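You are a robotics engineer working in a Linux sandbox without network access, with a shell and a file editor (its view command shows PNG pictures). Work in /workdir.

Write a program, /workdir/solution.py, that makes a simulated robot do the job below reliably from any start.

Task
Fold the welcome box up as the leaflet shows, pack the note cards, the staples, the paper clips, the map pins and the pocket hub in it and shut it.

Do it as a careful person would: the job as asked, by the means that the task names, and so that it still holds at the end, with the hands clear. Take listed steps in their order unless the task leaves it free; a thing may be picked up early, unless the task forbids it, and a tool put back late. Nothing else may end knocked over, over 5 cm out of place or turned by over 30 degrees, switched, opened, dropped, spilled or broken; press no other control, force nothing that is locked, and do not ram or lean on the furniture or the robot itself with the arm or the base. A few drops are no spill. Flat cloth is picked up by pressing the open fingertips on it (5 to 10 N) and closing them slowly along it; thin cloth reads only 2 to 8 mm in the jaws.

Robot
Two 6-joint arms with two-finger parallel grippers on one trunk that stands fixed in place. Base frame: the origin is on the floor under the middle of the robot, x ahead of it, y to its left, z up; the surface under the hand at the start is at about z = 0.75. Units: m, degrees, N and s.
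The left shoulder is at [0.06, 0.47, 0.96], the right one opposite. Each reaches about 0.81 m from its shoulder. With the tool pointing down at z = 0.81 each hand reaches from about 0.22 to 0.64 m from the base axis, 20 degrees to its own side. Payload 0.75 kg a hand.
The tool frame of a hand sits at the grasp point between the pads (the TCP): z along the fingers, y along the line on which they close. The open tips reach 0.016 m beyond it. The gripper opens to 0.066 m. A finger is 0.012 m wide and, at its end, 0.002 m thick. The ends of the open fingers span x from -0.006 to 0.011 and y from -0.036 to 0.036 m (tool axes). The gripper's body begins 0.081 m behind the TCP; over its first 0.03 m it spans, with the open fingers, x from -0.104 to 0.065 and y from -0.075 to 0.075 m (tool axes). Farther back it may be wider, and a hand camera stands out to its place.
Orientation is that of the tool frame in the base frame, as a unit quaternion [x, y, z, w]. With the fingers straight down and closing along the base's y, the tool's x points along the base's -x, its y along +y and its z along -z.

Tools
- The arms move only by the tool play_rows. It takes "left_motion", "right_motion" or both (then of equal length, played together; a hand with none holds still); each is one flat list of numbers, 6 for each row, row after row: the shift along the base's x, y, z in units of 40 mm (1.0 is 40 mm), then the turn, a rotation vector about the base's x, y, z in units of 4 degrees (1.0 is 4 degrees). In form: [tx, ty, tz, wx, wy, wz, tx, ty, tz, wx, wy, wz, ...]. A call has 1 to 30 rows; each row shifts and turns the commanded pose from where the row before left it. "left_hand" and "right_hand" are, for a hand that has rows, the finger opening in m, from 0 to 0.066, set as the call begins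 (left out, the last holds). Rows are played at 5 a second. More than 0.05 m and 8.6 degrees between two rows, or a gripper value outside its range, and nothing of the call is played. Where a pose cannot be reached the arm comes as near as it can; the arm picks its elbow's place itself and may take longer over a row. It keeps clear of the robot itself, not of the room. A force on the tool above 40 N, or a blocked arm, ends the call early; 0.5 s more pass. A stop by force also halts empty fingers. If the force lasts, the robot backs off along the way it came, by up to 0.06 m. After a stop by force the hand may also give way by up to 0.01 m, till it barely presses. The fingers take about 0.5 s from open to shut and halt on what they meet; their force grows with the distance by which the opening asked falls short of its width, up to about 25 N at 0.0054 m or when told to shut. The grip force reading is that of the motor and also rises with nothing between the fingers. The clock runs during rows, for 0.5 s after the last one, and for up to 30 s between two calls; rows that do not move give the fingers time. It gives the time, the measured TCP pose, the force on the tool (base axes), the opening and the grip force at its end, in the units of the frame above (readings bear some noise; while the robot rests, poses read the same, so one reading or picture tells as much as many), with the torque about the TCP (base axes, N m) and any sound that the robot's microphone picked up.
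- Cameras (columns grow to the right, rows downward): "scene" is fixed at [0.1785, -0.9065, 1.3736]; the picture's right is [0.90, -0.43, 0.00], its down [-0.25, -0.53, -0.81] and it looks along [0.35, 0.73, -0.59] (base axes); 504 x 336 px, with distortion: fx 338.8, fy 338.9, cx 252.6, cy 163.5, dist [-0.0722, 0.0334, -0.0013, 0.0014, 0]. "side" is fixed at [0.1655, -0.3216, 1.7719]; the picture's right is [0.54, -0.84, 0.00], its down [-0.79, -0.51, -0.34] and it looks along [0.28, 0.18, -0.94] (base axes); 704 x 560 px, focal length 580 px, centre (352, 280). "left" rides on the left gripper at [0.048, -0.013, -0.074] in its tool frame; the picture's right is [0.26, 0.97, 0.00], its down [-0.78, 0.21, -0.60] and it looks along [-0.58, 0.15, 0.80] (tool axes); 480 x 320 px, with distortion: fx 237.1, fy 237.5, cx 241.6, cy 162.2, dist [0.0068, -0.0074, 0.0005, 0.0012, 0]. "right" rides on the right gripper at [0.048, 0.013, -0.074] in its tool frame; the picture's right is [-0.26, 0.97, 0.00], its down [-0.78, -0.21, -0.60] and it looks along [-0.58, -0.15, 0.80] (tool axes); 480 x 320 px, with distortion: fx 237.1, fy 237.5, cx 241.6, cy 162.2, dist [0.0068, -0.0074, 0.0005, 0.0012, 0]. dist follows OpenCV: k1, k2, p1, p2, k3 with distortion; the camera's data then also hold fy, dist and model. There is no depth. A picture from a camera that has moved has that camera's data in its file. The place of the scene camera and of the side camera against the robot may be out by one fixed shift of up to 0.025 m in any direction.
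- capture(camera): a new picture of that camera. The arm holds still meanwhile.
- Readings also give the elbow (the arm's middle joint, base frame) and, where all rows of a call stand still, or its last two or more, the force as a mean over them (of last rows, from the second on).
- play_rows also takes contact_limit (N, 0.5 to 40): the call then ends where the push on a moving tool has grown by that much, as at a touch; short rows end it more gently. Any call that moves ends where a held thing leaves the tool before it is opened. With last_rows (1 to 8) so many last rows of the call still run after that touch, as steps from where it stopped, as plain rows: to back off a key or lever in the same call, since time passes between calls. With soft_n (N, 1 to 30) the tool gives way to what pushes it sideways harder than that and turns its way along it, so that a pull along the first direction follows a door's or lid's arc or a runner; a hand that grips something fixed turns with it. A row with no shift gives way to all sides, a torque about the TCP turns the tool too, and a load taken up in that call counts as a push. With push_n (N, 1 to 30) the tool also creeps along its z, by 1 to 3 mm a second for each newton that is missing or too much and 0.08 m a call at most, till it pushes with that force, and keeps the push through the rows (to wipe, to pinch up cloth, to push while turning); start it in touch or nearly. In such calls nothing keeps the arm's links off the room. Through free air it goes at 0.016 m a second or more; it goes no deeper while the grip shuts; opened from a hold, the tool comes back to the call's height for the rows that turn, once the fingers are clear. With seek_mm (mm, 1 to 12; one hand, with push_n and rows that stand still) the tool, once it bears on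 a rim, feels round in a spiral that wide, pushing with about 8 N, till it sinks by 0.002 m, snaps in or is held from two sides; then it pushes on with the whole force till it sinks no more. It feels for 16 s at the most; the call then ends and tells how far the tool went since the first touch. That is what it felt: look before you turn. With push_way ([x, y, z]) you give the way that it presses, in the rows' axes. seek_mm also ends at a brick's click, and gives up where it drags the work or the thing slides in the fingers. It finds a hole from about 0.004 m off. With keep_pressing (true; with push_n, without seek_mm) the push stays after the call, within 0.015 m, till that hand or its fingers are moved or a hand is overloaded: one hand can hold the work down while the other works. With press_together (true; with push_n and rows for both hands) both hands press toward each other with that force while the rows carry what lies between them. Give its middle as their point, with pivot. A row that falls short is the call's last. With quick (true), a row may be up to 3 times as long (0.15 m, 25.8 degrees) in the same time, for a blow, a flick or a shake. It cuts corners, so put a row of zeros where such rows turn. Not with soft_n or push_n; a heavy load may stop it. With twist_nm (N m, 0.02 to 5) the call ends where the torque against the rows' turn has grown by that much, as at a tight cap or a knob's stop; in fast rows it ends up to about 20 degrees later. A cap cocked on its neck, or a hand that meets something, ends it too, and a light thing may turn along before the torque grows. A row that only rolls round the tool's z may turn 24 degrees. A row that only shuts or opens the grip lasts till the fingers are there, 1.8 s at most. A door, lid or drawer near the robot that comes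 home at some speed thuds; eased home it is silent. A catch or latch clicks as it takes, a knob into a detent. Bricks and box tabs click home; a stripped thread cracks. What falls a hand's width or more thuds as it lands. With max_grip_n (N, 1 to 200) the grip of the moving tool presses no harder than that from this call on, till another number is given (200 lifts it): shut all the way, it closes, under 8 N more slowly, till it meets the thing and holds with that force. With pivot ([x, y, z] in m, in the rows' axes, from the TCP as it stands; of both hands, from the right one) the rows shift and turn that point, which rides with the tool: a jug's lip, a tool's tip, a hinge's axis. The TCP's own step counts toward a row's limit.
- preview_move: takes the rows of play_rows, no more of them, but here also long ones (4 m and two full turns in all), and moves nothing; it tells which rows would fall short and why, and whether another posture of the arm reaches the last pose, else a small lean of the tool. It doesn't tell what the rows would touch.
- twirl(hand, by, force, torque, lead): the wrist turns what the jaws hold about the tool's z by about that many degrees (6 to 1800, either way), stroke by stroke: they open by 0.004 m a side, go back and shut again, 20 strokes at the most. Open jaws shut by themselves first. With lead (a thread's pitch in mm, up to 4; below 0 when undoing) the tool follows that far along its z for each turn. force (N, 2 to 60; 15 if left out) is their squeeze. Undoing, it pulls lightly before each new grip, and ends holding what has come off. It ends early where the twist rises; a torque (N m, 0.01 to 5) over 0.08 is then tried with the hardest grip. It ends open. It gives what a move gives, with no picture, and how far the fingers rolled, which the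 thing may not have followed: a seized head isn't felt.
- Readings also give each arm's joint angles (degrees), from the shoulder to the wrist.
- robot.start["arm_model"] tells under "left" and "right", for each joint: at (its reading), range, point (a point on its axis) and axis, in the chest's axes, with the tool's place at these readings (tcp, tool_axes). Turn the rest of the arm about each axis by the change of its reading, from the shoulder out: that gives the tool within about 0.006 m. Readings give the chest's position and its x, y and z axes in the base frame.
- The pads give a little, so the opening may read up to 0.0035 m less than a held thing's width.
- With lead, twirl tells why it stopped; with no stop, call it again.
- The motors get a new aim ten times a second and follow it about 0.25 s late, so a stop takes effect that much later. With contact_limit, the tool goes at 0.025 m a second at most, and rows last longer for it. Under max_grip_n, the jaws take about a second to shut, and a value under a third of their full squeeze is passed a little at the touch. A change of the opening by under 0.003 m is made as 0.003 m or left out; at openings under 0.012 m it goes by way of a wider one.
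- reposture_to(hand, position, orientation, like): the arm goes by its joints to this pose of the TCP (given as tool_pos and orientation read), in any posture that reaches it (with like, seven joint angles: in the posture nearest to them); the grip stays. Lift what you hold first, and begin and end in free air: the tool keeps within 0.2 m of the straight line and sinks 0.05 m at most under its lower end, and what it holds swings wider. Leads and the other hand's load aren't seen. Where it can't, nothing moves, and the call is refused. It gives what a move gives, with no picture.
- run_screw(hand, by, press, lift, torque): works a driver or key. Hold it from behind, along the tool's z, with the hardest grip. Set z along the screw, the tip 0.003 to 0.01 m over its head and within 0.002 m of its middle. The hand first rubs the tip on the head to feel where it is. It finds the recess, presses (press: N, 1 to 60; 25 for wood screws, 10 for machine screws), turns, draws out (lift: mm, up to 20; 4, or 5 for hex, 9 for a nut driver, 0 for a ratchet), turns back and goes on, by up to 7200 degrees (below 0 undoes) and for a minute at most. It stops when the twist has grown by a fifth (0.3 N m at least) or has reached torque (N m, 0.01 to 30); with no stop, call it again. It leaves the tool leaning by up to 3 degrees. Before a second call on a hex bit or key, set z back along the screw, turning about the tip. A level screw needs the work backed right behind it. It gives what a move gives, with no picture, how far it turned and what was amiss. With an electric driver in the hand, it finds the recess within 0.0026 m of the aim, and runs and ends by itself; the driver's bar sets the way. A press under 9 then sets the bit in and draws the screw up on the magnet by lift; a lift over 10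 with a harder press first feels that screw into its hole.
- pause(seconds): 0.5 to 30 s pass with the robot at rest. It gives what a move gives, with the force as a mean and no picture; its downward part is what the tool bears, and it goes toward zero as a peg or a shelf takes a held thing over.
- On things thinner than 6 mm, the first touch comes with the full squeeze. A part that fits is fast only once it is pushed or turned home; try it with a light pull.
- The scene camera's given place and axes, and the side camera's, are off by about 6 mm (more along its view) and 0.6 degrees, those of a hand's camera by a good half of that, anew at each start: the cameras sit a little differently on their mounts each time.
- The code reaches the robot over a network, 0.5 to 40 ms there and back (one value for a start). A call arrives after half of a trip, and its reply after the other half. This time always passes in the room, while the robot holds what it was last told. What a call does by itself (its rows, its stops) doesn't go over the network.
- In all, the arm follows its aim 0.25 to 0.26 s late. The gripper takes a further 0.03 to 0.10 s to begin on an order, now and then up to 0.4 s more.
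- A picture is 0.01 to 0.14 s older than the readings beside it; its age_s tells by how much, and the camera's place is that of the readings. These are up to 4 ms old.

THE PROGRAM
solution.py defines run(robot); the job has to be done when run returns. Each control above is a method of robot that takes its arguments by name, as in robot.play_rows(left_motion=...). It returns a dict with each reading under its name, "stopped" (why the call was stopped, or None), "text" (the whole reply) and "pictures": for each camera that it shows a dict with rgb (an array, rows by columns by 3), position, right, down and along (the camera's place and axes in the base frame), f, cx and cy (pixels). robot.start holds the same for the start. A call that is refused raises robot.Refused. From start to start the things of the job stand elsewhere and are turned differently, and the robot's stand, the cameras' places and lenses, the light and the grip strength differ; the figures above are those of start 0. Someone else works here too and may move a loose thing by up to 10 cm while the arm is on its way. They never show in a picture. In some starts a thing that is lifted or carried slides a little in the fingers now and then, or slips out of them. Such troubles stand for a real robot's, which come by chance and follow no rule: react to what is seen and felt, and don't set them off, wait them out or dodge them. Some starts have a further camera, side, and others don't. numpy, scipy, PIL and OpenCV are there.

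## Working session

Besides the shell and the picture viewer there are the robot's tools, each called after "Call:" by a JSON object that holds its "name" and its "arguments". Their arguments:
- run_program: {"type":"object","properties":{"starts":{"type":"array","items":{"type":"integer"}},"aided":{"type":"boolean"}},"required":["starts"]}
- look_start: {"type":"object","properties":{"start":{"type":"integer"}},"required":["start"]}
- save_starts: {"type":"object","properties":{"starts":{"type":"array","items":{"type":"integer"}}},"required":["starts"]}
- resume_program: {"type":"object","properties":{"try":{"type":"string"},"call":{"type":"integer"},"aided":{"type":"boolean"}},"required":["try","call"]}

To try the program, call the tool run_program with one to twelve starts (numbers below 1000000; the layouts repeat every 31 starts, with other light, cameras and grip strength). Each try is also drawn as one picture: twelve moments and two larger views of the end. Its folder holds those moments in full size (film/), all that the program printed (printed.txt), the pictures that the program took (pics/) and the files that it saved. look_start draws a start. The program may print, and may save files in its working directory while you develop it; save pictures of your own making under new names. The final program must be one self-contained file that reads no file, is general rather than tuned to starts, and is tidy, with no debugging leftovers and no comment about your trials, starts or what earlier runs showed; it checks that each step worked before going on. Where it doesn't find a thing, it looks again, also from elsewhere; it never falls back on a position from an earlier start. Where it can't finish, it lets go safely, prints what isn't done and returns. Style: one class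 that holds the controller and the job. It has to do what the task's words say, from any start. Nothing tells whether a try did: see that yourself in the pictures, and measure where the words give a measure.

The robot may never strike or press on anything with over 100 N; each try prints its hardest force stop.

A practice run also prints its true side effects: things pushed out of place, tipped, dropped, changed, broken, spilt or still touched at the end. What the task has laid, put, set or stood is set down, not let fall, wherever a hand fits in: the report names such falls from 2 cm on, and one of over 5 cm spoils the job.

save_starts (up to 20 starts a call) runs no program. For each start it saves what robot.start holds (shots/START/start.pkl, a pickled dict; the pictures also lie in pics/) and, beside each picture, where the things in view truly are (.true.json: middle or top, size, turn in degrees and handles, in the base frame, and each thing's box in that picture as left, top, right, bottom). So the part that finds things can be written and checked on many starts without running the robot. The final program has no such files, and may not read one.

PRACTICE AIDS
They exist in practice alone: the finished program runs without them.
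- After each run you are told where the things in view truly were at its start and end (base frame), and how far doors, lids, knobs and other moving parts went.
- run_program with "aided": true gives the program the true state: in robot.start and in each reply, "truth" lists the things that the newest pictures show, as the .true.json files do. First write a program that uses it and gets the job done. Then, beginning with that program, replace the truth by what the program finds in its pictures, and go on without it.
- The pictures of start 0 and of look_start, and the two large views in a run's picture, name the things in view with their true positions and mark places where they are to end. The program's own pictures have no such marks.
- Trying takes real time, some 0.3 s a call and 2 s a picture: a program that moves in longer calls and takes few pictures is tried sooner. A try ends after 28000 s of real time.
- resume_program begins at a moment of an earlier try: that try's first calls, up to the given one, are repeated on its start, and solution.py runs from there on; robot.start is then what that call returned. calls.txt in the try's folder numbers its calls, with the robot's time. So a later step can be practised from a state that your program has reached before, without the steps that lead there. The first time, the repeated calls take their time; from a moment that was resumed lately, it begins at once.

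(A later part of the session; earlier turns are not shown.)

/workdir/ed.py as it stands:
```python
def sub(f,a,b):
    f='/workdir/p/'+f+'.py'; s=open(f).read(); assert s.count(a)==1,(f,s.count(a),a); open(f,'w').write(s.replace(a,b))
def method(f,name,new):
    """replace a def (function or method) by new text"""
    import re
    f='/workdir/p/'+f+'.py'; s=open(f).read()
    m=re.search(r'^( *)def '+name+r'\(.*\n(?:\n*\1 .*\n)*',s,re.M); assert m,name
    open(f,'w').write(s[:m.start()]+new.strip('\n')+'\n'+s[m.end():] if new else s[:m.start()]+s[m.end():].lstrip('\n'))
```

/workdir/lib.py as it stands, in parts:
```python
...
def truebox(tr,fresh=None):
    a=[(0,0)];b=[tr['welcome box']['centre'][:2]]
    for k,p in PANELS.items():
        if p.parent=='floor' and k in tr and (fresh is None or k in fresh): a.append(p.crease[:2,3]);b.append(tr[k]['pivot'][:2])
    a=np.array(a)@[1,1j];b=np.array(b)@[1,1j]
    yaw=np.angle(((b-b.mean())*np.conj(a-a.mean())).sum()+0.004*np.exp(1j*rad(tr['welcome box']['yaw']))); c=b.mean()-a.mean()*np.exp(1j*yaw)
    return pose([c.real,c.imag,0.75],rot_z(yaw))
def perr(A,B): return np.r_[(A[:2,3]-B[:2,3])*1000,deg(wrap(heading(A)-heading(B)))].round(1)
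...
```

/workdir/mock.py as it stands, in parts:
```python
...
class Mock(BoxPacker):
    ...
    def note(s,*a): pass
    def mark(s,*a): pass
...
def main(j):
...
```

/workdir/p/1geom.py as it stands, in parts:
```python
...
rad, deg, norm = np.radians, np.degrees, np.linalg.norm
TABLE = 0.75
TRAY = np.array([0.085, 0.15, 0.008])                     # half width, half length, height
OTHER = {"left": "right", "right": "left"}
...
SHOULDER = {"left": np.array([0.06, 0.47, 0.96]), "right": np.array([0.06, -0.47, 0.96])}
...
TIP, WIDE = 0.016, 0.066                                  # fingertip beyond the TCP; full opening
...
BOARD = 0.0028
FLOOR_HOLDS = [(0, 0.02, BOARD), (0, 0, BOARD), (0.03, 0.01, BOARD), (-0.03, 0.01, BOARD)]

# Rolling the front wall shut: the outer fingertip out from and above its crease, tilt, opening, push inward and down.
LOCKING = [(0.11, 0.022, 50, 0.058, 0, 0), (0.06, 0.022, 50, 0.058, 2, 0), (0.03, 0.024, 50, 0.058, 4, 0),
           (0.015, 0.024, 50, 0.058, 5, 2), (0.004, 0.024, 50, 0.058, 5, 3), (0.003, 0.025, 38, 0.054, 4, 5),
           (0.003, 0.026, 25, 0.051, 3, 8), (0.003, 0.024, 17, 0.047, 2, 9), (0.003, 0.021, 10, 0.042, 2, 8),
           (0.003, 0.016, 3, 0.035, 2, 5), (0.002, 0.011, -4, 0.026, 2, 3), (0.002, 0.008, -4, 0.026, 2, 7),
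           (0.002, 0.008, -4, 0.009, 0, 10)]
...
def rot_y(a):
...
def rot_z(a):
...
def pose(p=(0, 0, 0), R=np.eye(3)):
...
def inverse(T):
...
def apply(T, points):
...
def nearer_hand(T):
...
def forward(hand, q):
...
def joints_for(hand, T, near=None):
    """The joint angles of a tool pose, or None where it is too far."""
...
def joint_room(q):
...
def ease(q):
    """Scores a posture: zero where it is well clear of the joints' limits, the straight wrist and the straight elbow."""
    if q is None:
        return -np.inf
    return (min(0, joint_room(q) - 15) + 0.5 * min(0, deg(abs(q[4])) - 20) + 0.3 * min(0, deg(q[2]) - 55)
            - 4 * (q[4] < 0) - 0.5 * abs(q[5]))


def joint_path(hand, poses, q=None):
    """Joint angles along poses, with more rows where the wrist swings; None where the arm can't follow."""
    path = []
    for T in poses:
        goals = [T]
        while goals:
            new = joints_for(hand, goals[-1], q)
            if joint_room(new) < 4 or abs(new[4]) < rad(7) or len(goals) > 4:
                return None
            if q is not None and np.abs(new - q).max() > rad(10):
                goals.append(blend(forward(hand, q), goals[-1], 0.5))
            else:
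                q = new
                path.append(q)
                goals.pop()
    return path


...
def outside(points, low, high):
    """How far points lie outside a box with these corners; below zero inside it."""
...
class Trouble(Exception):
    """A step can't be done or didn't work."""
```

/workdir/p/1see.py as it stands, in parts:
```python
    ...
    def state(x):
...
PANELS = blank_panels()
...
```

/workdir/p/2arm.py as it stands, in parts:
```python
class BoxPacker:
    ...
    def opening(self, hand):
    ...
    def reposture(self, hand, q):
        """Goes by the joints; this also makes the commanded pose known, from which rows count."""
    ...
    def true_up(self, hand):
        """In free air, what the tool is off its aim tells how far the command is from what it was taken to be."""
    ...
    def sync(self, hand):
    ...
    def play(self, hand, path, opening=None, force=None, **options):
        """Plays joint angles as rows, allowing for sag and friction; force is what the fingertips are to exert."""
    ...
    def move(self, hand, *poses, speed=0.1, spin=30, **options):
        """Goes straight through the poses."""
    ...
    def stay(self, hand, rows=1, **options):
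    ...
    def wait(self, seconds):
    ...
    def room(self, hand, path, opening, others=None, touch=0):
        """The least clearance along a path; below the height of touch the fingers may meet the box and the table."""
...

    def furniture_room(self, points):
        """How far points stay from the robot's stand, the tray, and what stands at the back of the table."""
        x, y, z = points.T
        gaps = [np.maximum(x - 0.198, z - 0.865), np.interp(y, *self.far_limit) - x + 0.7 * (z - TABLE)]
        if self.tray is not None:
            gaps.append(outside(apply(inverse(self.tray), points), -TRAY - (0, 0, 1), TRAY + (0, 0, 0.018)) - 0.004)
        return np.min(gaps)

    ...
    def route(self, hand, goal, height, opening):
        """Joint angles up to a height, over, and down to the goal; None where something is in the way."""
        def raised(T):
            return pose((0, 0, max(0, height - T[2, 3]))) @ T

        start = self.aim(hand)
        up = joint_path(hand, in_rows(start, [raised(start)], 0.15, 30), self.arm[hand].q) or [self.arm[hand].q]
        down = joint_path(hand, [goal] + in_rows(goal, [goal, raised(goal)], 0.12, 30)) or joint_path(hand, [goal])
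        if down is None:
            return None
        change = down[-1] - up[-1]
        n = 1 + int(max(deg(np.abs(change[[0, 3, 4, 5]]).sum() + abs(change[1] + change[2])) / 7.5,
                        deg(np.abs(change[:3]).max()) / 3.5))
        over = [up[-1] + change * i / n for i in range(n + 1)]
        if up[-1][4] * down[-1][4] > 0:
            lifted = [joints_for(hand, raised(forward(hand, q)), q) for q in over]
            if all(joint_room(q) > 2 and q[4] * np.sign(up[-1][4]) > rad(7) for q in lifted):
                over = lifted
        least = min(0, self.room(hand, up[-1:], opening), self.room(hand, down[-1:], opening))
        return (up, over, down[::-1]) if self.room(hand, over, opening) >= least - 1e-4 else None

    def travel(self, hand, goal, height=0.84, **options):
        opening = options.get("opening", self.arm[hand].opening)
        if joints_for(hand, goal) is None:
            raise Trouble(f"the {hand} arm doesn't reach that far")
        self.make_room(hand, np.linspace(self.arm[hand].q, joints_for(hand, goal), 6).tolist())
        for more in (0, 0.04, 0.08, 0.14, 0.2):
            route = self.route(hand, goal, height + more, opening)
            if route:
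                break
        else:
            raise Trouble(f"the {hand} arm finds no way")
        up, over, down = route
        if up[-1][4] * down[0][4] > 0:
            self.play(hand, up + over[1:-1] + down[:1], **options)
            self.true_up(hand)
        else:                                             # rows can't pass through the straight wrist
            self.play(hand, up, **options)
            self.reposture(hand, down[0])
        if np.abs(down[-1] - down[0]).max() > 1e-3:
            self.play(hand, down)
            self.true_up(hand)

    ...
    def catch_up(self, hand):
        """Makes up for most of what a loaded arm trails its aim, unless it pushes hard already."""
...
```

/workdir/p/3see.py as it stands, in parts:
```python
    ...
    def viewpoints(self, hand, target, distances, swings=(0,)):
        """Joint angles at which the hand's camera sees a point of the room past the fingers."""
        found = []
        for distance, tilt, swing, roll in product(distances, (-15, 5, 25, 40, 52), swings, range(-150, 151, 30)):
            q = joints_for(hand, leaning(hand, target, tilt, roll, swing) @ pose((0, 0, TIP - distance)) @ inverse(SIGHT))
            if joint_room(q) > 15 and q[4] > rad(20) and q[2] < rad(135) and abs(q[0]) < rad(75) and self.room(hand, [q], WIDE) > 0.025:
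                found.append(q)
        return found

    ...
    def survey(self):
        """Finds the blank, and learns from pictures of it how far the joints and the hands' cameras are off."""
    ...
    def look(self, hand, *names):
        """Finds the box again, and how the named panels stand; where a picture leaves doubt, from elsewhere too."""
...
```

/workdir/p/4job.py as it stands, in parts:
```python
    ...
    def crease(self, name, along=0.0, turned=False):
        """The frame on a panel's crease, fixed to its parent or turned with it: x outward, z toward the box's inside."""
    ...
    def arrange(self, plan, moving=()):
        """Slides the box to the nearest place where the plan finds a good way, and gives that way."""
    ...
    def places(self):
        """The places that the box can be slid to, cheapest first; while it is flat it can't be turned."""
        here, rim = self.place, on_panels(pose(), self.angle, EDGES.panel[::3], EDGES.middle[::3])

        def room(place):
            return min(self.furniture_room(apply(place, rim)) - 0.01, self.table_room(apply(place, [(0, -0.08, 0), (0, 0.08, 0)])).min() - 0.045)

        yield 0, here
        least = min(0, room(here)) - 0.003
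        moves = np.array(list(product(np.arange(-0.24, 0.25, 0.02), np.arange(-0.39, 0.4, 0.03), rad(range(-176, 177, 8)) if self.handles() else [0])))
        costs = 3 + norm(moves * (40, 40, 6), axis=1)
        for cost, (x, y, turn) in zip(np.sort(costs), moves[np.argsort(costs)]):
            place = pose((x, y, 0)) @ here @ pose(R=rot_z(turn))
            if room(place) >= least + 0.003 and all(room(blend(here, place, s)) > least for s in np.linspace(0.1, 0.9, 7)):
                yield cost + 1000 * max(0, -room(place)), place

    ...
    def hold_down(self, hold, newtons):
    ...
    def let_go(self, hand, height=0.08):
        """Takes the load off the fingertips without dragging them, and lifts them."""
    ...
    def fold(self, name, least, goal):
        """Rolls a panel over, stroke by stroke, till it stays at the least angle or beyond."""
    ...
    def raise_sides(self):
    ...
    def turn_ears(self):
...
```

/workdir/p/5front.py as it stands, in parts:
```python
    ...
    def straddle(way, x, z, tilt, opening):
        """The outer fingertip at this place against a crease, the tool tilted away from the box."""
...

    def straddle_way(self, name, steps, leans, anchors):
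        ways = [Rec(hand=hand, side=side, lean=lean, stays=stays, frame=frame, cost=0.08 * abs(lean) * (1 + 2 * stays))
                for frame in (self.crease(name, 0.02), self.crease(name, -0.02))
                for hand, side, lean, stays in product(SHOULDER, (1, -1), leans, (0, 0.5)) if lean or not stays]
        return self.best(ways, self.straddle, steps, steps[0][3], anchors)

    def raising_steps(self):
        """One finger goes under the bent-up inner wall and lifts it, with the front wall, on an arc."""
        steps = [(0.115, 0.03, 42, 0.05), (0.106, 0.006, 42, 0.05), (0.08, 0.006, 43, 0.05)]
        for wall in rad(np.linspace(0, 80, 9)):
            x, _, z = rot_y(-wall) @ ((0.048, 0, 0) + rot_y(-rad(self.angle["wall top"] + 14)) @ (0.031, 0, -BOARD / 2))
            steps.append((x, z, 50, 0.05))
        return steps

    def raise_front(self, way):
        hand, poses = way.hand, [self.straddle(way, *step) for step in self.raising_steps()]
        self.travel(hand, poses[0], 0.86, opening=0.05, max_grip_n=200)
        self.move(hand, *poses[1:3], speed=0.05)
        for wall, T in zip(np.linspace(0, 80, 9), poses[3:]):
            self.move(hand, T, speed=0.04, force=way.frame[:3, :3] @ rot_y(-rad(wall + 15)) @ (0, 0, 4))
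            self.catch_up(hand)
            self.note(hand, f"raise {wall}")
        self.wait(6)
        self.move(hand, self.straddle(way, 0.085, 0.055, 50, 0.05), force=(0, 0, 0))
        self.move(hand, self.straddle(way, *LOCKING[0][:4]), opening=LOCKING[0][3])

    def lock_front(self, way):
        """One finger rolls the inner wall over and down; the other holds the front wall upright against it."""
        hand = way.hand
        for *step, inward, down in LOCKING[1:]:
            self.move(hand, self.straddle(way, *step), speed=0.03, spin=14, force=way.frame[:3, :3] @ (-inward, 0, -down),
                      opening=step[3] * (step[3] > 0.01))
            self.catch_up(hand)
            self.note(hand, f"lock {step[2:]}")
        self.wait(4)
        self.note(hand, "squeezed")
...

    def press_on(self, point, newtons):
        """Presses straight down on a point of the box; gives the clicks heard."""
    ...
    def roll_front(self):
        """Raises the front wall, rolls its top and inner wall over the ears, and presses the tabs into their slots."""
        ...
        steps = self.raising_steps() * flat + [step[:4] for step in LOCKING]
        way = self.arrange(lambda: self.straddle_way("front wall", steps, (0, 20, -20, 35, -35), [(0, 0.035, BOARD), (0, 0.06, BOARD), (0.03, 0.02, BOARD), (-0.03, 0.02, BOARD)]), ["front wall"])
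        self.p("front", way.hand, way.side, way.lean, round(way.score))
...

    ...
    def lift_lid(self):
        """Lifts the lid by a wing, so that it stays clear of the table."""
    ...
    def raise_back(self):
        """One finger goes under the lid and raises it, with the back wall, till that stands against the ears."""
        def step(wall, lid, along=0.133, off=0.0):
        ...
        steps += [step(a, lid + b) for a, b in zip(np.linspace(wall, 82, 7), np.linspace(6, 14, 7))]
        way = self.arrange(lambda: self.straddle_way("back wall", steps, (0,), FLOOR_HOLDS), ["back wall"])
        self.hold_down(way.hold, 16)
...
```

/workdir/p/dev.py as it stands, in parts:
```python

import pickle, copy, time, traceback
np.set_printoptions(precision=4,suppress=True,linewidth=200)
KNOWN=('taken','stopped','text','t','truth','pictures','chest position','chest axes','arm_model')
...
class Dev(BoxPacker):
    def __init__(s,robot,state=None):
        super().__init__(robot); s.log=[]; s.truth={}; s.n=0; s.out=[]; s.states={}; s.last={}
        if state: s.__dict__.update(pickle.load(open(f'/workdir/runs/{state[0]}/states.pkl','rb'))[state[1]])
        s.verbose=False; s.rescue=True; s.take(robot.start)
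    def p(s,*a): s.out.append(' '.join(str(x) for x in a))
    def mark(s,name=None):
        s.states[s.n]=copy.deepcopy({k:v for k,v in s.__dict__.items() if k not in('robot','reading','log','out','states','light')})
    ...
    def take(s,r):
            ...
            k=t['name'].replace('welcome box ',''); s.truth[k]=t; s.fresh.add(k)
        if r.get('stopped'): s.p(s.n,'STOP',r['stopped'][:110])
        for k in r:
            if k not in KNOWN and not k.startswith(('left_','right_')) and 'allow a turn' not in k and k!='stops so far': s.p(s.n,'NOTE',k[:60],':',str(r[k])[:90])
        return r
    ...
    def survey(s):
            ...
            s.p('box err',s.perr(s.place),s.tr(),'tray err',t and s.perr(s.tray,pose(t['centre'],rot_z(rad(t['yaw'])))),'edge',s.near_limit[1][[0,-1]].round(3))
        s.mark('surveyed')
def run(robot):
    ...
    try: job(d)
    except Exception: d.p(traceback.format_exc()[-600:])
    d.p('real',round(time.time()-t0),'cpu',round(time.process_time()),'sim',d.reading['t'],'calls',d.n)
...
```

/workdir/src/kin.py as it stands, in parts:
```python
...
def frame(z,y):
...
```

View /workdir/v/a.png

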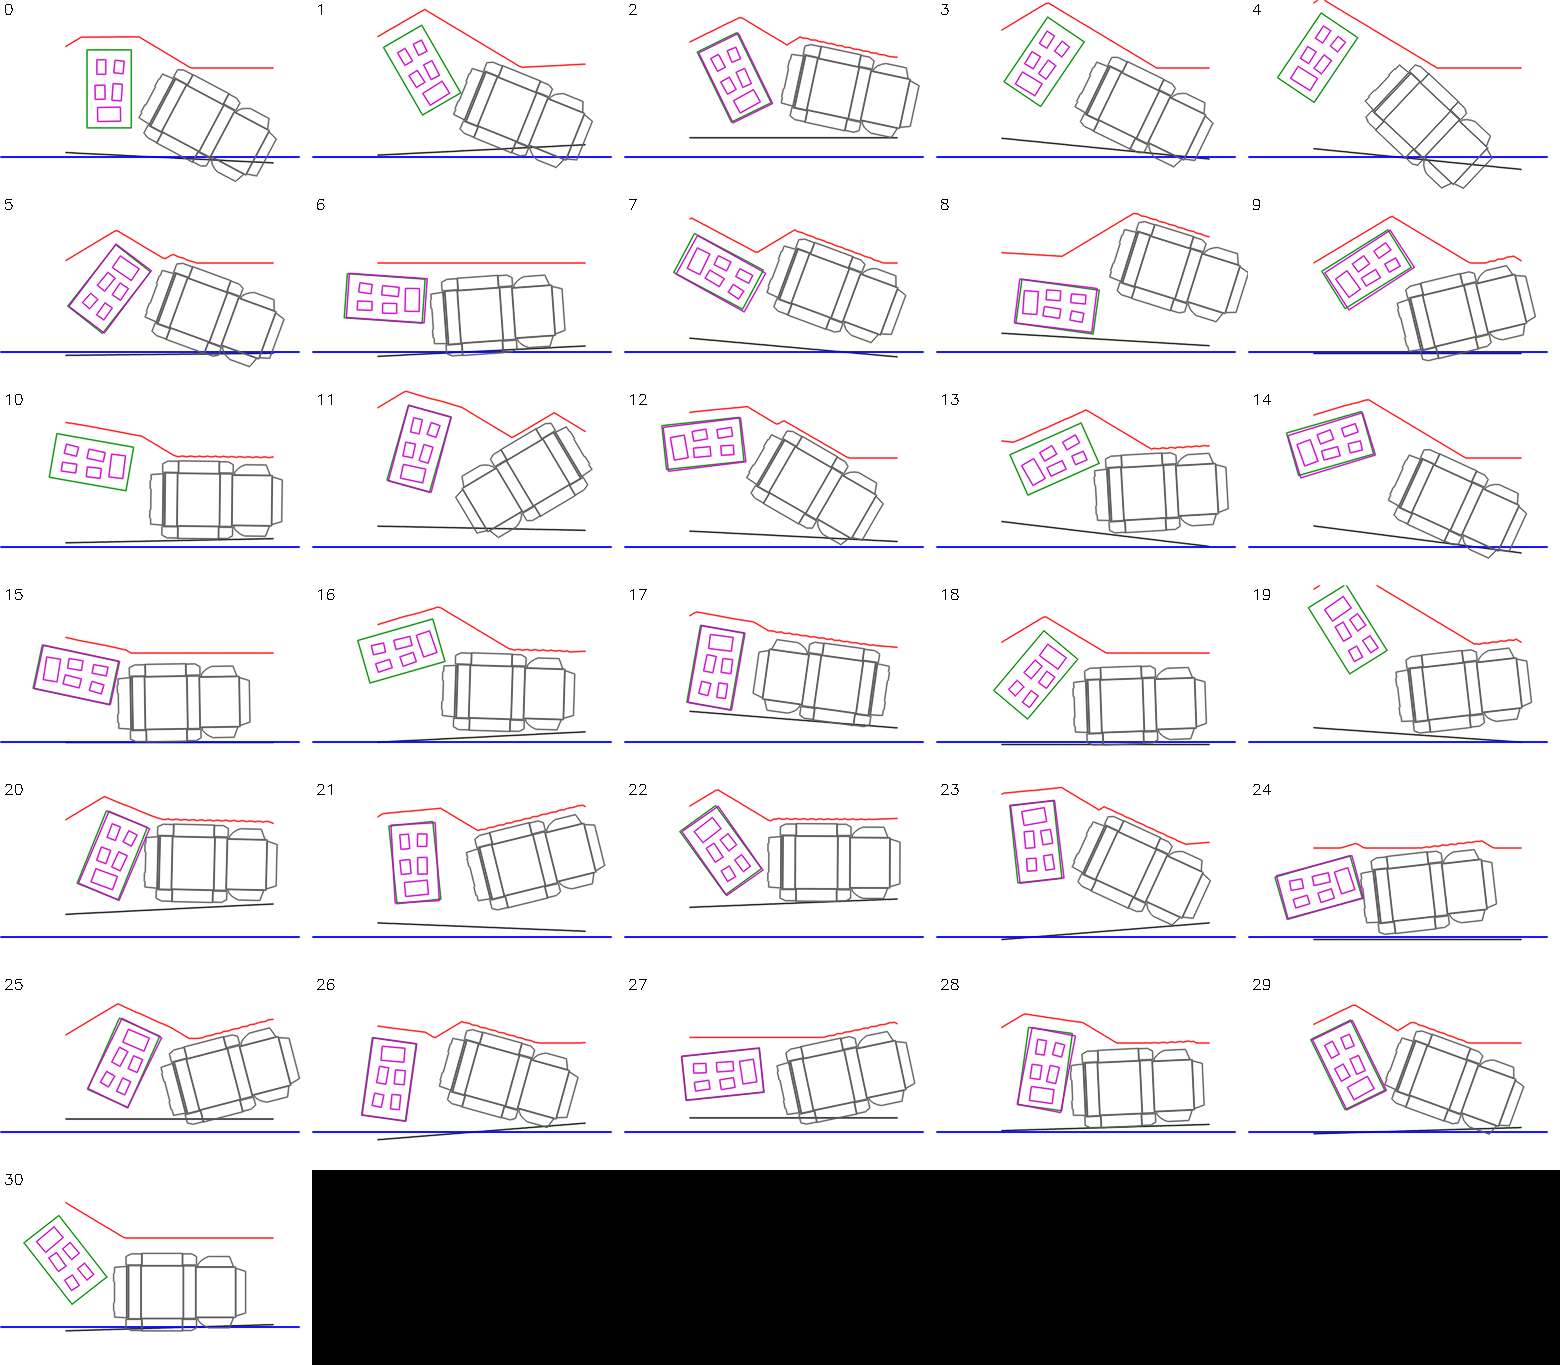

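```bash
cd /workdir; python3 - <<'EOF'
from lib import *
a=cv2.imread('shots/4/pics/000_side.png'); b=cv2.imread('shots/4/pics/000_scene.png'); b=cv2.resize(b,(840,560))
cv2.imwrite('v/a.png',np.uint8(255*(np.hstack([a,b])/255)**.7)[::1])
EOF
```

```text
(no output)
```

View /workdir/v/a.png

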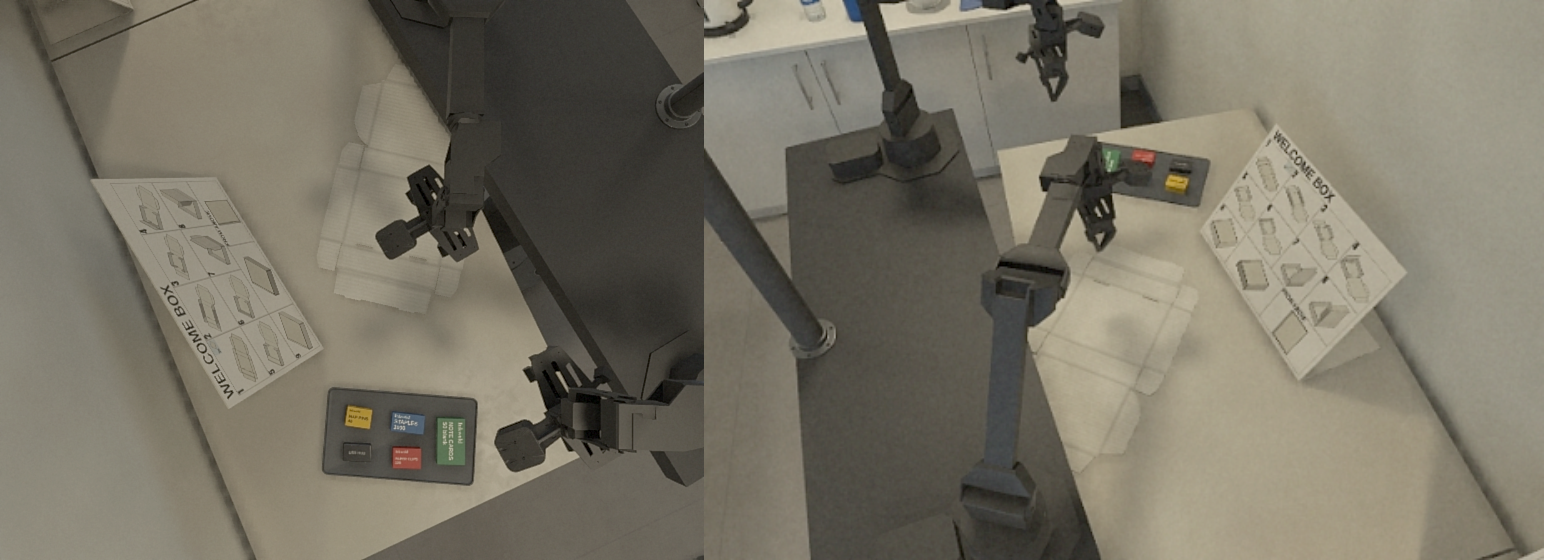

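```bash
cd /workdir; python3 - <<'EOF'
from ed import *
sub('2arm','''    def furniture_room(self, points):
        """How far points stay from the robot's stand, the tray, and what stands at the back of the table."""''','''    def furniture_room(self, points, under=0):
        """How far points stay from the robot's stand (above this height), the tray, and the back of the table."""''')
sub('2arm',"np.maximum(x - 0.198, z - 0.865)","np.maximum(x - np.where(z < under, 0.08, 0.198), z - 0.865)")
sub('4job',"self.furniture_room(apply(place, rim))","self.furniture_room(apply(place, rim), TABLE + 0.02)")
sub('4job',"cost + 1000 * max(0, -room(place))","cost + 300 * max(0, -room(place))")
sub('3see',"self.room(hand, [q], WIDE) > 0.025","self.room(hand, [q], WIDE, None if self.arm[OTHER[hand]].force.any() else ()) > 0.025")
sub('5front',"(0, 20, -20, 35, -35)","(0, 20, -20, 35, -35, 45, -45)")
sub('5front',"self.crease(name, 0.02), self.crease(name, -0.02)","self.crease(name, 0.025), self.crease(name, -0.025)")
EOF
cat > m1.py <<'EOF'
from mock import *
def job(d):
    for k in PANELS:
        if 'side' in k or 'ear' in k: d.angle[k]=90.
    d.out.append('F'); d.roll_front()
main(job)
EOF
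export OMP_NUM_THREADS=1; timeout 570 python3 m1.py | sed 's/ there is no place.*arrange//'
```

```text
0:(35,-19,152) F r9 l19 REPOST REPOST r0 T126 cpu11
1:(38,-20,158) F >(38,-23,158) r4 >(34,-20,158) l22 REPOST REPOST r0 T152 cpu67
2:(46,-25,168) F r9 >(40,-19,48) r13 r1 T156 cpu127
3:(40,-19,154) F >(38,-22,154) r6 >(34,-16,154) l7 REPOST REPOST r0 T151 cpu7
4:(36,-10,137) F >(34,-16,161) r8 l9 REPOST REPOST r0 T138 cpu1
5:(36,-21,160) F r5 >(34,-18,152) l14 REPOST REPOST r0 T138 cpu15
6:(34,-10,184) F >(32,-13,184) r5 >(34,-13,168) l7 r0 T163 cpu4
7:(45,-20,160) F >(43,-23,168) r6 >(33,-14,160) l8 REPOST REPOST r0 T150 cpu13
8:(52,-32,163) F >(50,-32,171) r4 FAIL T53 cpu352
9:(34,-22,194) F r3 >(32,-10,178) l8 r0 T150 cpu15
10:(38,-21,179) F r3 >(34,-12,163) l6 r0 T149 cpu6
11:(48,-32,31) F r2 >(38,-20,31) r6 r1 T132 cpu92
12:(45,-13,150) F >(39,-19,174) r6 >(35,-13,158) l6 r0 T163 cpu6
13:(41,-25,183) F r3 >(33,-13,167) l7 REPOST REPOST r0 T137 cpu29
14:(39,-19,155) F >(37,-19,163) r4 >(35,-13,155) l7 r0 T163 cpu5
15:(35,-9,181) F >(33,-12,189) r6 >(33,-9,181) l6 l0 T178 cpu2
16:(39,-14,178) F >(37,-17,178) r4 >(37,-11,170) l7 r0 T163 cpu5
17:(42,-27,352) F r3 >(36,-21,16) r6 r1 T144 cpu42
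18:(34,-16,182) F r4 >(34,-13,158) l6 REPOST REPOST r0 T134 cpu4
19:(39,-21,187) F r3 >(35,-12,163) l6 r0 T149 cpu11
20:(48,-19,179) F >(46,-22,187) r3 >(38,-16,163) l14 r0 T166 cpu36
21:(47,-24,194) F r2 >(33,-18,154) l12 REPOST REPOST r0 T136 cpu118
22:(48,-19,180) F >(46,-22,188) r4 >(40,-16,172) l31 r0 T164 cpu84
23:(48,-18,155) F >(44,-24,171) r4 >(36,-15,155) l8 REPOST REPOST r0 T149 cpu13
24:(37,-8,187) F >(33,-11,195) r6 >(35,-8,187) l7 l0 T175 cpu3
```

```bash
cd /workdir; python3 - <<'EOF'
from ed import *
F='5front'
sub('1geom',"deg(abs(q[4])) - 20) + 0.3 * min(0, deg(q[2]) - 55)\n            - 4 * (q[4] < 0) - 0.5 * abs(q[5]))","deg(q[4]) - 20) + 0.3 * min(0, deg(q[2]) - 55) - 0.5 * abs(q[5])")
sub('1geom',"return (min(0, joint_room(q) - 15)","return min(0, joint_room(q) - 15)")
sub('1geom',"abs(new[4]) < rad(7)","new[4] < rad(7)")
sub('1geom',"[(0.11, 0.022, 50, 0.058, 0, 0), (0.06, 0.022, 50, 0.058, 2, 0),","[(0.1, 0.034, 50, 0.042, 0, 0), (0.05, 0.033, 50, 0.042, 2, 0),")
sub('2arm','''            gaps.append(outside(apply(inverse(self.tray), points), -TRAY - (0, 0, 1), TRAY + (0, 0, 0.018)) - 0.004)
''','''            gaps += [outside(apply(inverse(self.tray), points), -size - (0, 0, 1), size) for size in (TRAY + (0.004, 0.004, 0), TRAY + (-0.015, -0.015, 0.017))]
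''')
sub(F,"[(0.115, 0.03, 42, 0.05), (0.106, 0.006, 42, 0.05), (0.08, 0.006, 43, 0.05)]","[(0.112, 0.04, 42, 0.05), (0.106, 0.014, 42, 0.05), (0.08, 0.007, 44, 0.05)]")
method(F,'raising_steps','')
method(F,'raise_front','''
    def raise_front(self):
        """Bends the inner wall up; then one finger goes under it and lifts it, with the front wall, on an arc."""
        self.fold("wall top", 20, 31)
        walls = rad(np.linspace(0, 80, 9))
        steps = [(0.112, 0.04, 42, 0.05), (0.106, 0.014, 42, 0.05), (0.08, 0.007, 44, 0.05)]
        for wall in walls:
            x, _, z = rot_y(-wall) @ ((0.048, 0, 0) + rot_y(-rad(self.angle["wall top"] + 14)) @ (0.031, 0, -BOARD / 2))
            steps.append((x, z, 50, 0.05))
        way = self.arrange(lambda: self.straddle_way("front wall", steps, (0, 35, -35)), ["front wall"])
        hand = way.hand
        self.hold_down(way.hold, 19)
        self.travel(hand, way.poses[0], 0.86, opening=0.05, max_grip_n=200)
        self.move(hand, *way.poses[1:3], speed=0.05)
        for wall, T in zip(walls, way.poses[3:]):
            self.move(hand, T, speed=0.04, force=way.frame[:3, :3] @ rot_y(-wall - 0.26) @ (0, 0, 4))
            self.catch_up(hand)
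            self.note(hand, f"raise {deg(wall):.0f}")
        self.wait(6)
        self.move(hand, self.straddle(way, 0.1, 0.055, 50, 0.05), force=(0, 0, 0))
        self.angle["front wall"] = 44.0
        self.let_go(way.hold.hand)
        self.look(hand, "front wall", "wall top")
''')
method(F,'lock_front','''
    def lock_front(self):
        """One finger rolls the inner wall over and down; the other holds the front wall upright against it."""
        way = self.arrange(lambda: self.straddle_way("front wall", [step[:4] for step in LOCKING], (0, 20, -20, 35, -35, 45, -45)), ["front wall"])
        self.p("lock", way.hand, way.side, way.lean, way.stays, round(way.score))
        hand = way.hand
        self.hold_down(way.hold, 19)
        self.travel(hand, way.poses[0], 0.88, opening=LOCKING[0][3], max_grip_n=200)
        for T, (*_, opening, inward, down) in zip(way.poses[1:], LOCKING[1:]):
            self.move(hand, T, speed=0.03, spin=14, force=way.frame[:3, :3] @ (-inward, 0, -down), opening=opening * (opening > 0.01))
            self.catch_up(hand)
            self.note(hand, f"lock {_}")
        self.wait(4)
        self.note(hand, "squeezed")
        closed = self.opening(hand) < 0.0115
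        self.stay(hand, 3, force=(0, 0, 0))
        self.stay(hand, opening=0.024 if closed else WIDE)
        self.let_go(hand, 0.06)
        self.let_go(way.hold.hand)
        self.angle.update({"front wall": 90.0, "wall top": 78.0, "inner wall": 101.0})
        self.look(way.hold.hand, "front wall")
        if not closed or self.angle["front wall"] < 80:
            raise Trouble("the front wall sprang open again")
''')
method(F,'roll_front','''
    def seat_front(self):
        self.p("clicks", self.press_on((0, -0.0756, 0.051), 24))
        self.angle.update({"wall top": 90.0, "inner wall": 90.0})
        self.look(nearer_hand(self.place), "front wall")
''')
sub(F,"def straddle_way(self, name, steps, leans, anchors):","def straddle_way(self, name, steps, leans):")
sub(F,"steps[0][3], anchors)","steps[0][3], FLOOR_HOLDS)")
sub(F,"(0,), FLOOR_HOLDS)","(0, 35, -35))")
sub('1geom',"[(0, 0.02, BOARD), (0, 0, BOARD), (0.03, 0.01, BOARD), (-0.03, 0.01, BOARD)]","[(x, y, BOARD) for x, y in ((0, 0.02), (0, 0.05), (0.035, 0.02), (-0.035, 0.02), (0, 0.072), (0, -0.01))]")
EOF
sed -i "s/d.roll_front()/d.raise_front(); d.out.append('K'); d.lock_front(); d.seat_front()/" m1.py
export OMP_NUM_THREADS=1; timeout 570 python3 m1.py 0 1 2 8 20 22 29 5 21 25 26 27 28 30| sed 's/ there is no place.*arrange//'
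```

```text
0:(35,-19,152) F r9 l7 K >(35,-13,152) l6 r0 T180 cpu4
1:(38,-20,158) F r7 l10 K >(36,-14,158) l6 r0 T175 cpu4
2:(46,-25,168) F r9 >(42,-22,184) l5 K >(38,-13,160) l6 r0 T186 cpu10
8:(52,-32,163) F >(50,-32,171) r4 >(34,-26,187) l6 K >(34,-20,155) l19 r0 T207 cpu165
20:(48,-19,179) F >(46,-22,187) r3 >(46,-19,187) l3 K >(42,-10,171) l7 r3 T201 cpu7
22:(48,-19,180) F >(46,-22,188) r4 >(44,-22,196) l5 K >(44,-10,164) l6 >(42,-10,164) r6 T223 cpu12
29:(41,-18,160) F >(41,-21,168) r6 l9 K >(41,-12,160) l6 r2 T191 cpu5
5:(36,-21,160) F r5 l7 K >(34,-15,160) l6 r0 T175 cpu4
21:(47,-24,194) F r2 >(45,-21,194) l5 K >(41,-9,170) l6 r4 T190 cpu25
25:(40,-27,195) F r3 >(38,-24,195) l5 K >(34,-15,155) l6 r0 T192 cpu29
26:(42,-14,164) F >(38,-17,180) r3 l3 K >(36,-11,172) l5 r0 T184 cpu4
27:(40,-24,192) F r3 l5 K >(36,-15,160) l6 r0 T176 cpu25
28:(37,-16,183) F r4 l3 K >(37,-10,183) l6 r0 T175 cpu4
30:(33,-7,180) F >(31,-13,180) r4 l3 K >(31,-10,180) l6 r0 T192 cpu2
```

```bash
cd /workdir; python3 - <<'EOF'
from ed import *
sub('2arm','''        if up[-1][4] * down[0][4] > 0:
            self.play(hand, up + over[1:-1] + down[:1], **options)
            self.true_up(hand)
        else:                                             # rows can't pass through the straight wrist
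            self.play(hand, up, **options)
            self.reposture(hand, down[0])
''','''        self.play(hand, up + over[1:-1] + down[:1], **options)
        self.true_up(hand)
''')
sub('2arm','''        if up[-1][4] * down[-1][4] > 0:
            lifted = [joints_for(hand, raised(forward(hand, q)), q) for q in over]
            if all(joint_room(q) > 2 and q[4] * np.sign(up[-1][4]) > rad(7) for q in lifted):
                over = lifted
''','''        lifted = [joints_for(hand, raised(forward(hand, q)), q) for q in over]
        if all(joint_room(q) > 2 and q[4] > rad(7) for q in lifted):
            over = lifted
''')
EOF
cat > p/x.py <<'EOF'
STATE=None
def job(d):
    for h in SHOULDER: d.sync(h)
    d.survey()
    d.raise_sides(); d.mark('sides')
    d.turn_ears(); d.mark('ears')
    d.fold("wall top", 20, 31); d.verbose='other'
    d.raise_front(); d.mark('raised')
    d.lock_front(); d.verbose=False; d.seat_front(); d.mark('front')
    for k in ('left lid wing','right lid wing'): d.fold(k,88,94)
    d.mark('wings'); d.fold('lid flap',86,90); d.mark('flap')
    d.lift_lid(); d.raise_back(); d.mark('back')
EOF
./mk
```

```text
(no output)
```

Call:
{"name": "run_program", "arguments": {"starts": [20,6], "aided": true}}

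```text
start 20: the program ran to its end; ended at 530 s after 238 calls; force stops 0; side effects: none; picture: runs/075_start20/film.png
truly, at the start (base frame, m): welcome box middle [0.481, -0.191, 0.751], turned 179.0 degrees; note cards middle [0.42, 0.151, 0.763], turned 70.0 degrees; welcome box inside top [0.481, -0.193, 0.753], turned 179.0 degrees; staples middle [0.489, 0.092, 0.762], turned 155.0 degrees; paper clips middle [0.512, 0.153, 0.764], turned 160.0 degrees; map pins middle [0.577, 0.051, 0.764], turned 153.0 degrees; pocket hub middle [0.601, 0.114, 0.762], turned 159.0 degrees; goods tray middle [0.51, 0.113, 0.754], turned 67.0 degrees; welcome box right front ear middle [0.359, -0.081, 0.751], turned to -0.0 degrees (shut 90.0, open 0.0); welcome box right side middle [0.356, -0.188, 0.751], turned to 0.0 degrees (shut 90.0, open 0.0); welcome box inner wall middle [0.485, -0.031, 0.751], turned to -0.0 degrees (shut 90.0, open 0.0); welcome box wall top middle [0.485, -0.058, 0.751], turned to -0.0 degrees (shut 90.0, open 0.0); welcome box right back ear middle [0.354, -0.293, 0.751], turned to 0.0 degrees (shut 90.0, open 0.0); welcome box front wall middle [0.484, -0.085, 0.751], turned to -0.0 degrees (shut 90.0, open 0.0); welcome box back wall middle [0.479, -0.297, 0.751], turned to -0.0 degrees (shut 90.0, open 0.0); welcome box right lid wing middle [0.361, -0.398, 0.751], turned to 0.0 degrees (shut 90.0, open 0.0)
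truly, at the end (base frame, m): welcome box middle [0.507, -0.238, 0.752], turned 173.0 degrees; note cards middle [0.42, 0.151, 0.763], turned 71.0 degrees; welcome box inside top [0.507, -0.24, 0.753], turned 173.0 degrees; staples middle [0.489, 0.092, 0.762], turned 156.0 degrees; paper clips middle [0.512, 0.154, 0.764], turned 161.0 degrees; map pins middle [0.577, 0.051, 0.764], turned 154.0 degrees; pocket hub middle [0.601, 0.115, 0.762], turned 160.0 degrees; welcome box right side middle [0.383, -0.223, 0.758], turned to 16.5 degrees (shut 90.0, open 0.0); welcome box right back ear middle [0.37, -0.327, 0.758], turned to 0.3 degrees (shut 90.0, open 0.0); welcome box back wall middle [0.494, -0.343, 0.752], turned to -0.0 degrees (shut 90.0, open 0.0); welcome box right front ear middle [0.396, -0.116, 0.758], turned to 0.1 degrees (shut 90.0, open 0.0); welcome box front wall middle [0.52, -0.133, 0.752], turned to 0.1 degrees (shut 90.0, open 0.0); welcome box right lid wing middle [0.366, -0.432, 0.752], turned to 0.3 degrees (shut 90.0, open 0.0); welcome box wall top middle [0.523, -0.106, 0.752], turned to -0.0 degrees (shut 90.0, open 0.0); welcome box lid middle [0.481, -0.443, 0.751], turned to 0.0 degrees (shut 90.0, open 0.0); welcome box inner wall middle [0.527, -0.079, 0.752], turned to -0.0 degrees (shut 90.0, open 0.0)
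truly, parts that move: welcome box right front ear turns from 90 (shut) to 0 (open) degrees: -0 at the start, -0 to 0.1 on the way, 0.1 at the end; welcome box right side turns from 90 (shut) to 0 (open) degrees: 0 at the start, 0 to 113.4 on the way, 16.5 at the end; welcome box inner wall turns from 90 (shut) to 0 (open) degrees: -0 at the start, -0 to -0 on the way, -0 at the end; welcome box wall top turns from 90 (shut) to 0 (open) degrees: -0 at the start, -0 to -0 on the way, -0 at the end; welcome box right back ear turns from 90 (shut) to 0 (open) degrees: 0 at the start, 0 to 0.3 on the way, 0.3 at the end; welcome box front wall turns from 90 (shut) to 0 (open) degrees: -0 at the start, -0 to 0.1 on the way, 0.1 at the end; welcome box back wall turns from 90 (shut) to 0 (open) degrees: -0 at the start, -0 to 0.5 on the way, -0 at the end; welcome box right lid wing turns from 90 (shut) to 0 (open) degrees: 0 at the start, 0 to 0.3 on the way, 0.3 at the end

start 6: the program ran to its end; ended at 407 s after 173 calls; force stops 0; side effects: kit box is still touched; kit box left side is still touched; picture: runs/075_start6/film.png
truly, at the start (base frame, m): welcome box middle [0.338, -0.095, 0.751], turned -176.0 degrees; note cards middle [0.398, 0.166, 0.763], turned 179.0 degrees; welcome box inside top [0.338, -0.097, 0.753], turned -176.0 degrees; staples middle [0.432, 0.25, 0.762], turned -96.0 degrees; paper clips middle [0.366, 0.253, 0.764], turned -91.0 degrees; map pins middle [0.443, 0.346, 0.764], turned -98.0 degrees; pocket hub middle [0.376, 0.349, 0.762], turned -92.0 degrees; welcome box front wall middle [0.331, 0.01, 0.751], turned to -0.0 degrees (shut 90.0, open 0.0); welcome box wall top middle [0.329, 0.037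, 0.751], turned to -0.0 degrees (shut 90.0, open 0.0); welcome box inner wall middle [0.327, 0.064, 0.751], turned to -0.0 degrees (shut 90.0, open 0.0); welcome box left front ear middle [0.456, 0.021, 0.751], turned to -0.0 degrees (shut 90.0, open 0.0); welcome box left side middle [0.464, -0.087, 0.751], turned to 0.0 degrees (shut 90.0, open 0.0); goods tray middle [0.405, 0.264, 0.754], turned 176.0 degrees; welcome box right side middle [0.213, -0.104, 0.751], turned to 0.0 degrees (shut 90.0, open 0.0); welcome box back wall middle [0.346, -0.201, 0.751], turned to -0.0 degrees (shut 90.0, open 0.0); welcome box left back ear middle [0.471, -0.192, 0.751], turned to 0.0 degrees (shut 90.0, open 0.0)
truly, at the end (base frame, m): welcome box middle [0.266, -0.12, 0.751], turned -176.0 degrees; note cards middle [0.398, 0.166, 0.763], turned 179.0 degrees; welcome box inside top [0.266, -0.121, 0.753], turned -176.0 degrees; staples middle [0.432, 0.25, 0.762], turned -96.0 degrees; paper clips middle [0.366, 0.253, 0.764], turned -91.0 degrees; map pins middle [0.443, 0.346, 0.764], turned -98.0 degrees; pocket hub middle [0.376, 0.349, 0.762], turned -92.0 degrees; welcome box left side middle [0.346, -0.114, 0.764], turned to 148.6 degrees (shut 90.0, open 0.0); welcome box left back ear middle [0.361, -0.214, 0.776], turned to -32.6 degrees (shut 90.0, open 0.0); welcome box left front ear middle [0.347, -0.011, 0.777], turned to -32.5 degrees (shut 90.0, open 0.0); welcome box back wall middle [0.273, -0.225, 0.751], turned to 0.1 degrees (shut 90.0, open 0.0); welcome box front wall middle [0.258, -0.014, 0.752], turned to 0.1 degrees (shut 90.0, open 0.0); welcome box wall top middle [0.256, 0.013, 0.752], turned to -0.0 degrees (shut 90.0, open 0.0);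 welcome box inner wall middle [0.254, 0.04, 0.752], turned to -0.0 degrees (shut 90.0, open 0.0); welcome box right side middle [0.14, -0.129, 0.752], turned to 0.0 degrees (shut 90.0, open 0.0); welcome box left lid wing middle [0.396, -0.32, 0.752], turned to 0.0 degrees (shut 90.0, open 0.0)
truly, parts that move: welcome box front wall turns from 90 (shut) to 0 (open) degrees: -0 at the start, -0 to 0.2 on the way, 0.1 at the end; welcome box wall top turns from 90 (shut) to 0 (open) degrees: -0 at the start, -0 to -0 on the way, -0 at the end; welcome box inner wall turns from 90 (shut) to 0 (open) degrees: -0 at the start, -0 to -0 on the way, -0 at the end; welcome box left front ear turns from 90 (shut) to 0 (open) degrees: -0 at the start, -32.5 to -0 on the way, -32.5 at the end; welcome box left side turns from 90 (shut) to 0 (open) degrees: 0 at the start, 0 to 148.6 on the way, 148.6 at the end; welcome box right side turns from 90 (shut) to 0 (open) degrees: 0 at the start, 0 to 0 on the way, 0 at the end; welcome box back wall turns from 90 (shut) to 0 (open) degrees: -0 at the start, -0 to 0.1 on the way, 0.1 at the end; welcome box left back ear turns from 90 (shut) to 0 (open) degrees: 0 at the start, -32.6 to 0 on the way, -32.6 at the end
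```

```bash
cd /workdir; ./o | cut -c1-150
```

```text
== runs/075_start20
cal 3 1 4 3 2 1 2 2 1 1 2 3 2 1 2 2
left [ 0.6 -0.2  0.1 -3.3  4.  -4. ] [ 1.4 -1.6 -7.6]
right [ 0.3 -0.4  0.  -1.4  0.4 -1.1] [ 3.2 -1.2  1.4]
box err -7.9 -4.1 0.0 @ 0.481 -0.191 179  tray err -6.0 -5.0 1.0 edge [0.321 0.281]
MARK surveyed 44 t 143.9
61 look r  56 0.83 err -7.4 -4.0 0.1 @ 0.483 -0.189 179  rs=36
RESCUE
right side hold 163 set 34.0 score -11
shift to [ 0.463 -0.219] 179
72 look r  66 0.98 err -9.0 -6.0 -0.0 @ 0.461 -0.217 180 
RESCUE
89 look r  58 0.78 err -9.1 -2.6 -0.2 @ 0.466 -0.217 180  rs=66
RESCUE
right side hold 163 set 65.5 score -12
105 look r  40 0.86 err -6.4 -4.5 0.3 rs+63 @ 0.504 -0.23 174  rs=20
RESCUE
right side hold 163 set 20.2 score -7
122 look r  56 0.98 err -7.2 -4.7 0.1 @ 0.508 -0.231 174  rs=17
RESCUE
right side hold 163 set 18.0 score -15
shift to [ 0.488 -0.231] 174
132 look r  68 0.97 err -8.1 -5.2 -0.0 @ 0.491 -0.233 174 
RESCUE
149 look r UNSURE 44 0.85 err -7.1 -5.6 0.2 rs-3 @ 0.492 -0.238 173 
151 look r  71 0.96 err -8.9 -5.1 -0.0 rs+5 @ 0.492 -0.238 173 
RESCUE
right side hold 163 set 16.7 score -10
168 look r UNSURE 46 0.88 err -7.4 -4.9 0.3 rs-5 @ 0.495 -0.239 173 
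170 look r  66 0.97 err -8.7 -5.5 -0.1 rs+3 @ 0.495 -0.239 173 
RESCUE
right side hold 163 set 16.6 score -9
187 look r UNSURE 41 0.77 err -7.2 -4.8 0.3 @ 0.5 -0.238 173 
189 look r UNSURE 69 0.95 err -8.7 -5.5 -0.3 @ 0.5 -0.238 173 
191 look r UNSURE 92 0.97 err -10.0 -5.7 -0.2 @ 0.5 -0.238 173 
193 look r  84 0.95 err -11.1 -4.7 -0.3 rs+6 @ 0.5 -0.238 173 
RESCUE
right side hold 163 set 16.6 score -10
211 look r UNSURE 46 0.88 err -7.0 -5.0 0.1 rs-7 @ 0.502 -0.238 173 
213 look r  67 0.96 err -9.3 -5.5 -0.4 rs+5 @ 0.502 -0.238 173 
RESCUE
right side hold 163 set 16.5 score -12
230 look r UNSURE 45 0.81 err -7.6 -5.3 0.0 rs-4 @ 0.507 -0.238 173 
232 look r UNSURE 68 0.97 err -8.7 -5.3 -0.3 @ 0.507 -0.238 173 
234 look r UNSURE 93 0.98 err -10.5 -5.7 -0.3 @ 0.507 -0.238 173 
236 look r UNSURE 84 0.97 err -11.7 -4.7 -0.1 rs+6 @ 0.507 -0.238 173 
238 look r UNSURE 56 0.85 err -9.8 -3.3 0.0 @ 0.507 -0.238 173 
solution.py", line 1364, in run
    try: job(d)
  File "solution.py", line 1372, in job
    d.raise_sides(); d.mark('sides')
  File "solution.py", line 1135, in raise_sides
    self.fold(name, 90, 96)
  File "solution.py", line 1051, in fold
    self.look(way.hand, name)
  File "solution.py", line 1352, in look
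    super().look(*a,**k); s.mark()
  File "solution.py", line 912, in look
    raise Trouble("the box can't be made out")
<run_path>.Trouble: the box can't be made out
real 547 cpu 48 sim 529.5 calls 238
== runs/075_start6
cal 1 1 1 1 1 2 1 1 1 1 1 1 0 1 1 1
left [-0.  -0.5 -0.  -0.7 -0.7  0.4] [-2.5 -0.7  5.9]
right [ 0.6  0.1 -0.  -3.4 -1.8 -4.9] [ 1.  -0.5  5.3]
box err 4.4 -4.1 -0.3 @ 0.338 -0.095 184  tray err 7.0 0.0 0.0 edge [0.16 0.16]
MARK surveyed 46 t 152.8
63 look r  47 0.99 err 4.6 -3.8 -0.3 @ 0.337 -0.097 183 
left side hold 163 set 1.7 score -4
80 look r  47 1.00 err 5.0 -3.7 -0.4 ls+3 @ 0.333 -0.099 183  ls=4
left side hold 163 set 7.0 score -4
97 look r UNSURE 37 1.00 err 4.7 -3.0 -0.6 @ 0.315 -0.103 183  ls=27
99 look r  31 0.86 err 4.9 -3.4 -0.4 @ 0.315 -0.103 183 
left side hold 163 set 25.0 score -3
115 look r  40 0.88 err 5.0 -3.5 -0.1 @ 0.306 -0.106 183  ls=48
left side hold 163 set 45.6 score -3
131 look r UNSURE 22 0.50 err 29.6 -2.4 -0.5 ls+30 @ 0.304 -0.108 183  ls=70
133 look r  47 0.82 err 4.9 -3.5 -0.6 @ 0.304 -0.108 183 
left side hold 163 set 69.0 score -3
148 look r  36 0.80 err 4.8 -3.7 -0.2 lfe+9 lbe+10 @ 0.29 -0.113 184  lfe=-10 ls=86 lbe=-10
RESCUE
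left side hold 163 set 85.5 score -3
163 look r  39 0.91 err 4.7 -3.5 -0.4 lbe+3 @ 0.275 -0.118 185  lfe=-13 ls=88 lbe=-13
left side hold 163 set 86.8 score -3
172 STOP stopped in row 5 (right hand): the held thing left the tool; the commanded pose is now the measured one
172 NOTE stopped in row 5 (right hand) : the held thing left the tool; the commanded pose is now the measured one
173 NOTE right hand out of reach, approached as far as the arm can : row 3 (row 3: the arm would meet the robot's body; short by 0.006 m and 1.0 degre
  File "solution.py", line 1082, in stroke
    self.move(hand, *map(stance, spans, tilts), force=(0, 0, -21) - way.frame[:3, 0] * tilts[-1] / 20, **grip)
  File "solution.py", line 612, in move
    self.play(hand, path, **options)
  File "solution.py", line 604, in play
    raise Trouble(f"the {hand} arm stopped: {reply['stopped'] or 'a row fell short'}")
<run_path>.Trouble: the right arm stopped: a row fell short
real 426 cpu 39 sim 406.6 calls 173
```

```bash
cd /workdir; python3 - <<'EOF'
from ed import *
sub('dev',"return pose([c.real,c.imag,0.75],rot_z(yaw))","return s.gauge@pose([c.real,c.imag,0.75],rot_z(yaw))")
sub('dev',"s.last={}\n","s.last={}; s.gauge=np.eye(4)\n")
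sub('dev',"        s.mark('surveyed')","            s.gauge=s.place@inverse(s.truebox())\n        s.mark('surveyed')")
sub('dev',"        if state: s.__dict__.update(pickle.load(open(f'/workdir/runs/{state[0]}/states.pkl','rb'))[state[1]])\n","""        if state:
            s.__dict__.update(pickle.load(open(f'/workdir/runs/{state[0]}/states.pkl','rb'))[state[1]])
            if state[0]<'076': s.fresh=set(s.truth); s.gauge=s.place@inverse(s.truebox())
""")
sub('dev',"d.p(traceback.format_exc()[-600:])","d.p('EXC',repr(sys.exc_info()[1]),*[f'{f.name}:{f.lineno}' for f in traceback.extract_tb(sys.exc_info()[2])[1:]])")
sub('dev',"import pickle,","import sys, pickle,")
sub('dev',"if k not in KNOWN and not k.startswith(('left_','right_'))","if k not in KNOWN and not k.startswith(('left_','right_','stopped in'))")
sub('dev',"r['stopped'][:110]","r['stopped'][8:75]")
EOF
cat > p/x.py <<'EOF'
STATE=('075_start6',46)
def job(d):
    d.verbose='scene'
    d.fold('left side',84,96)
EOF
./mk
```

```text
(no output)
```

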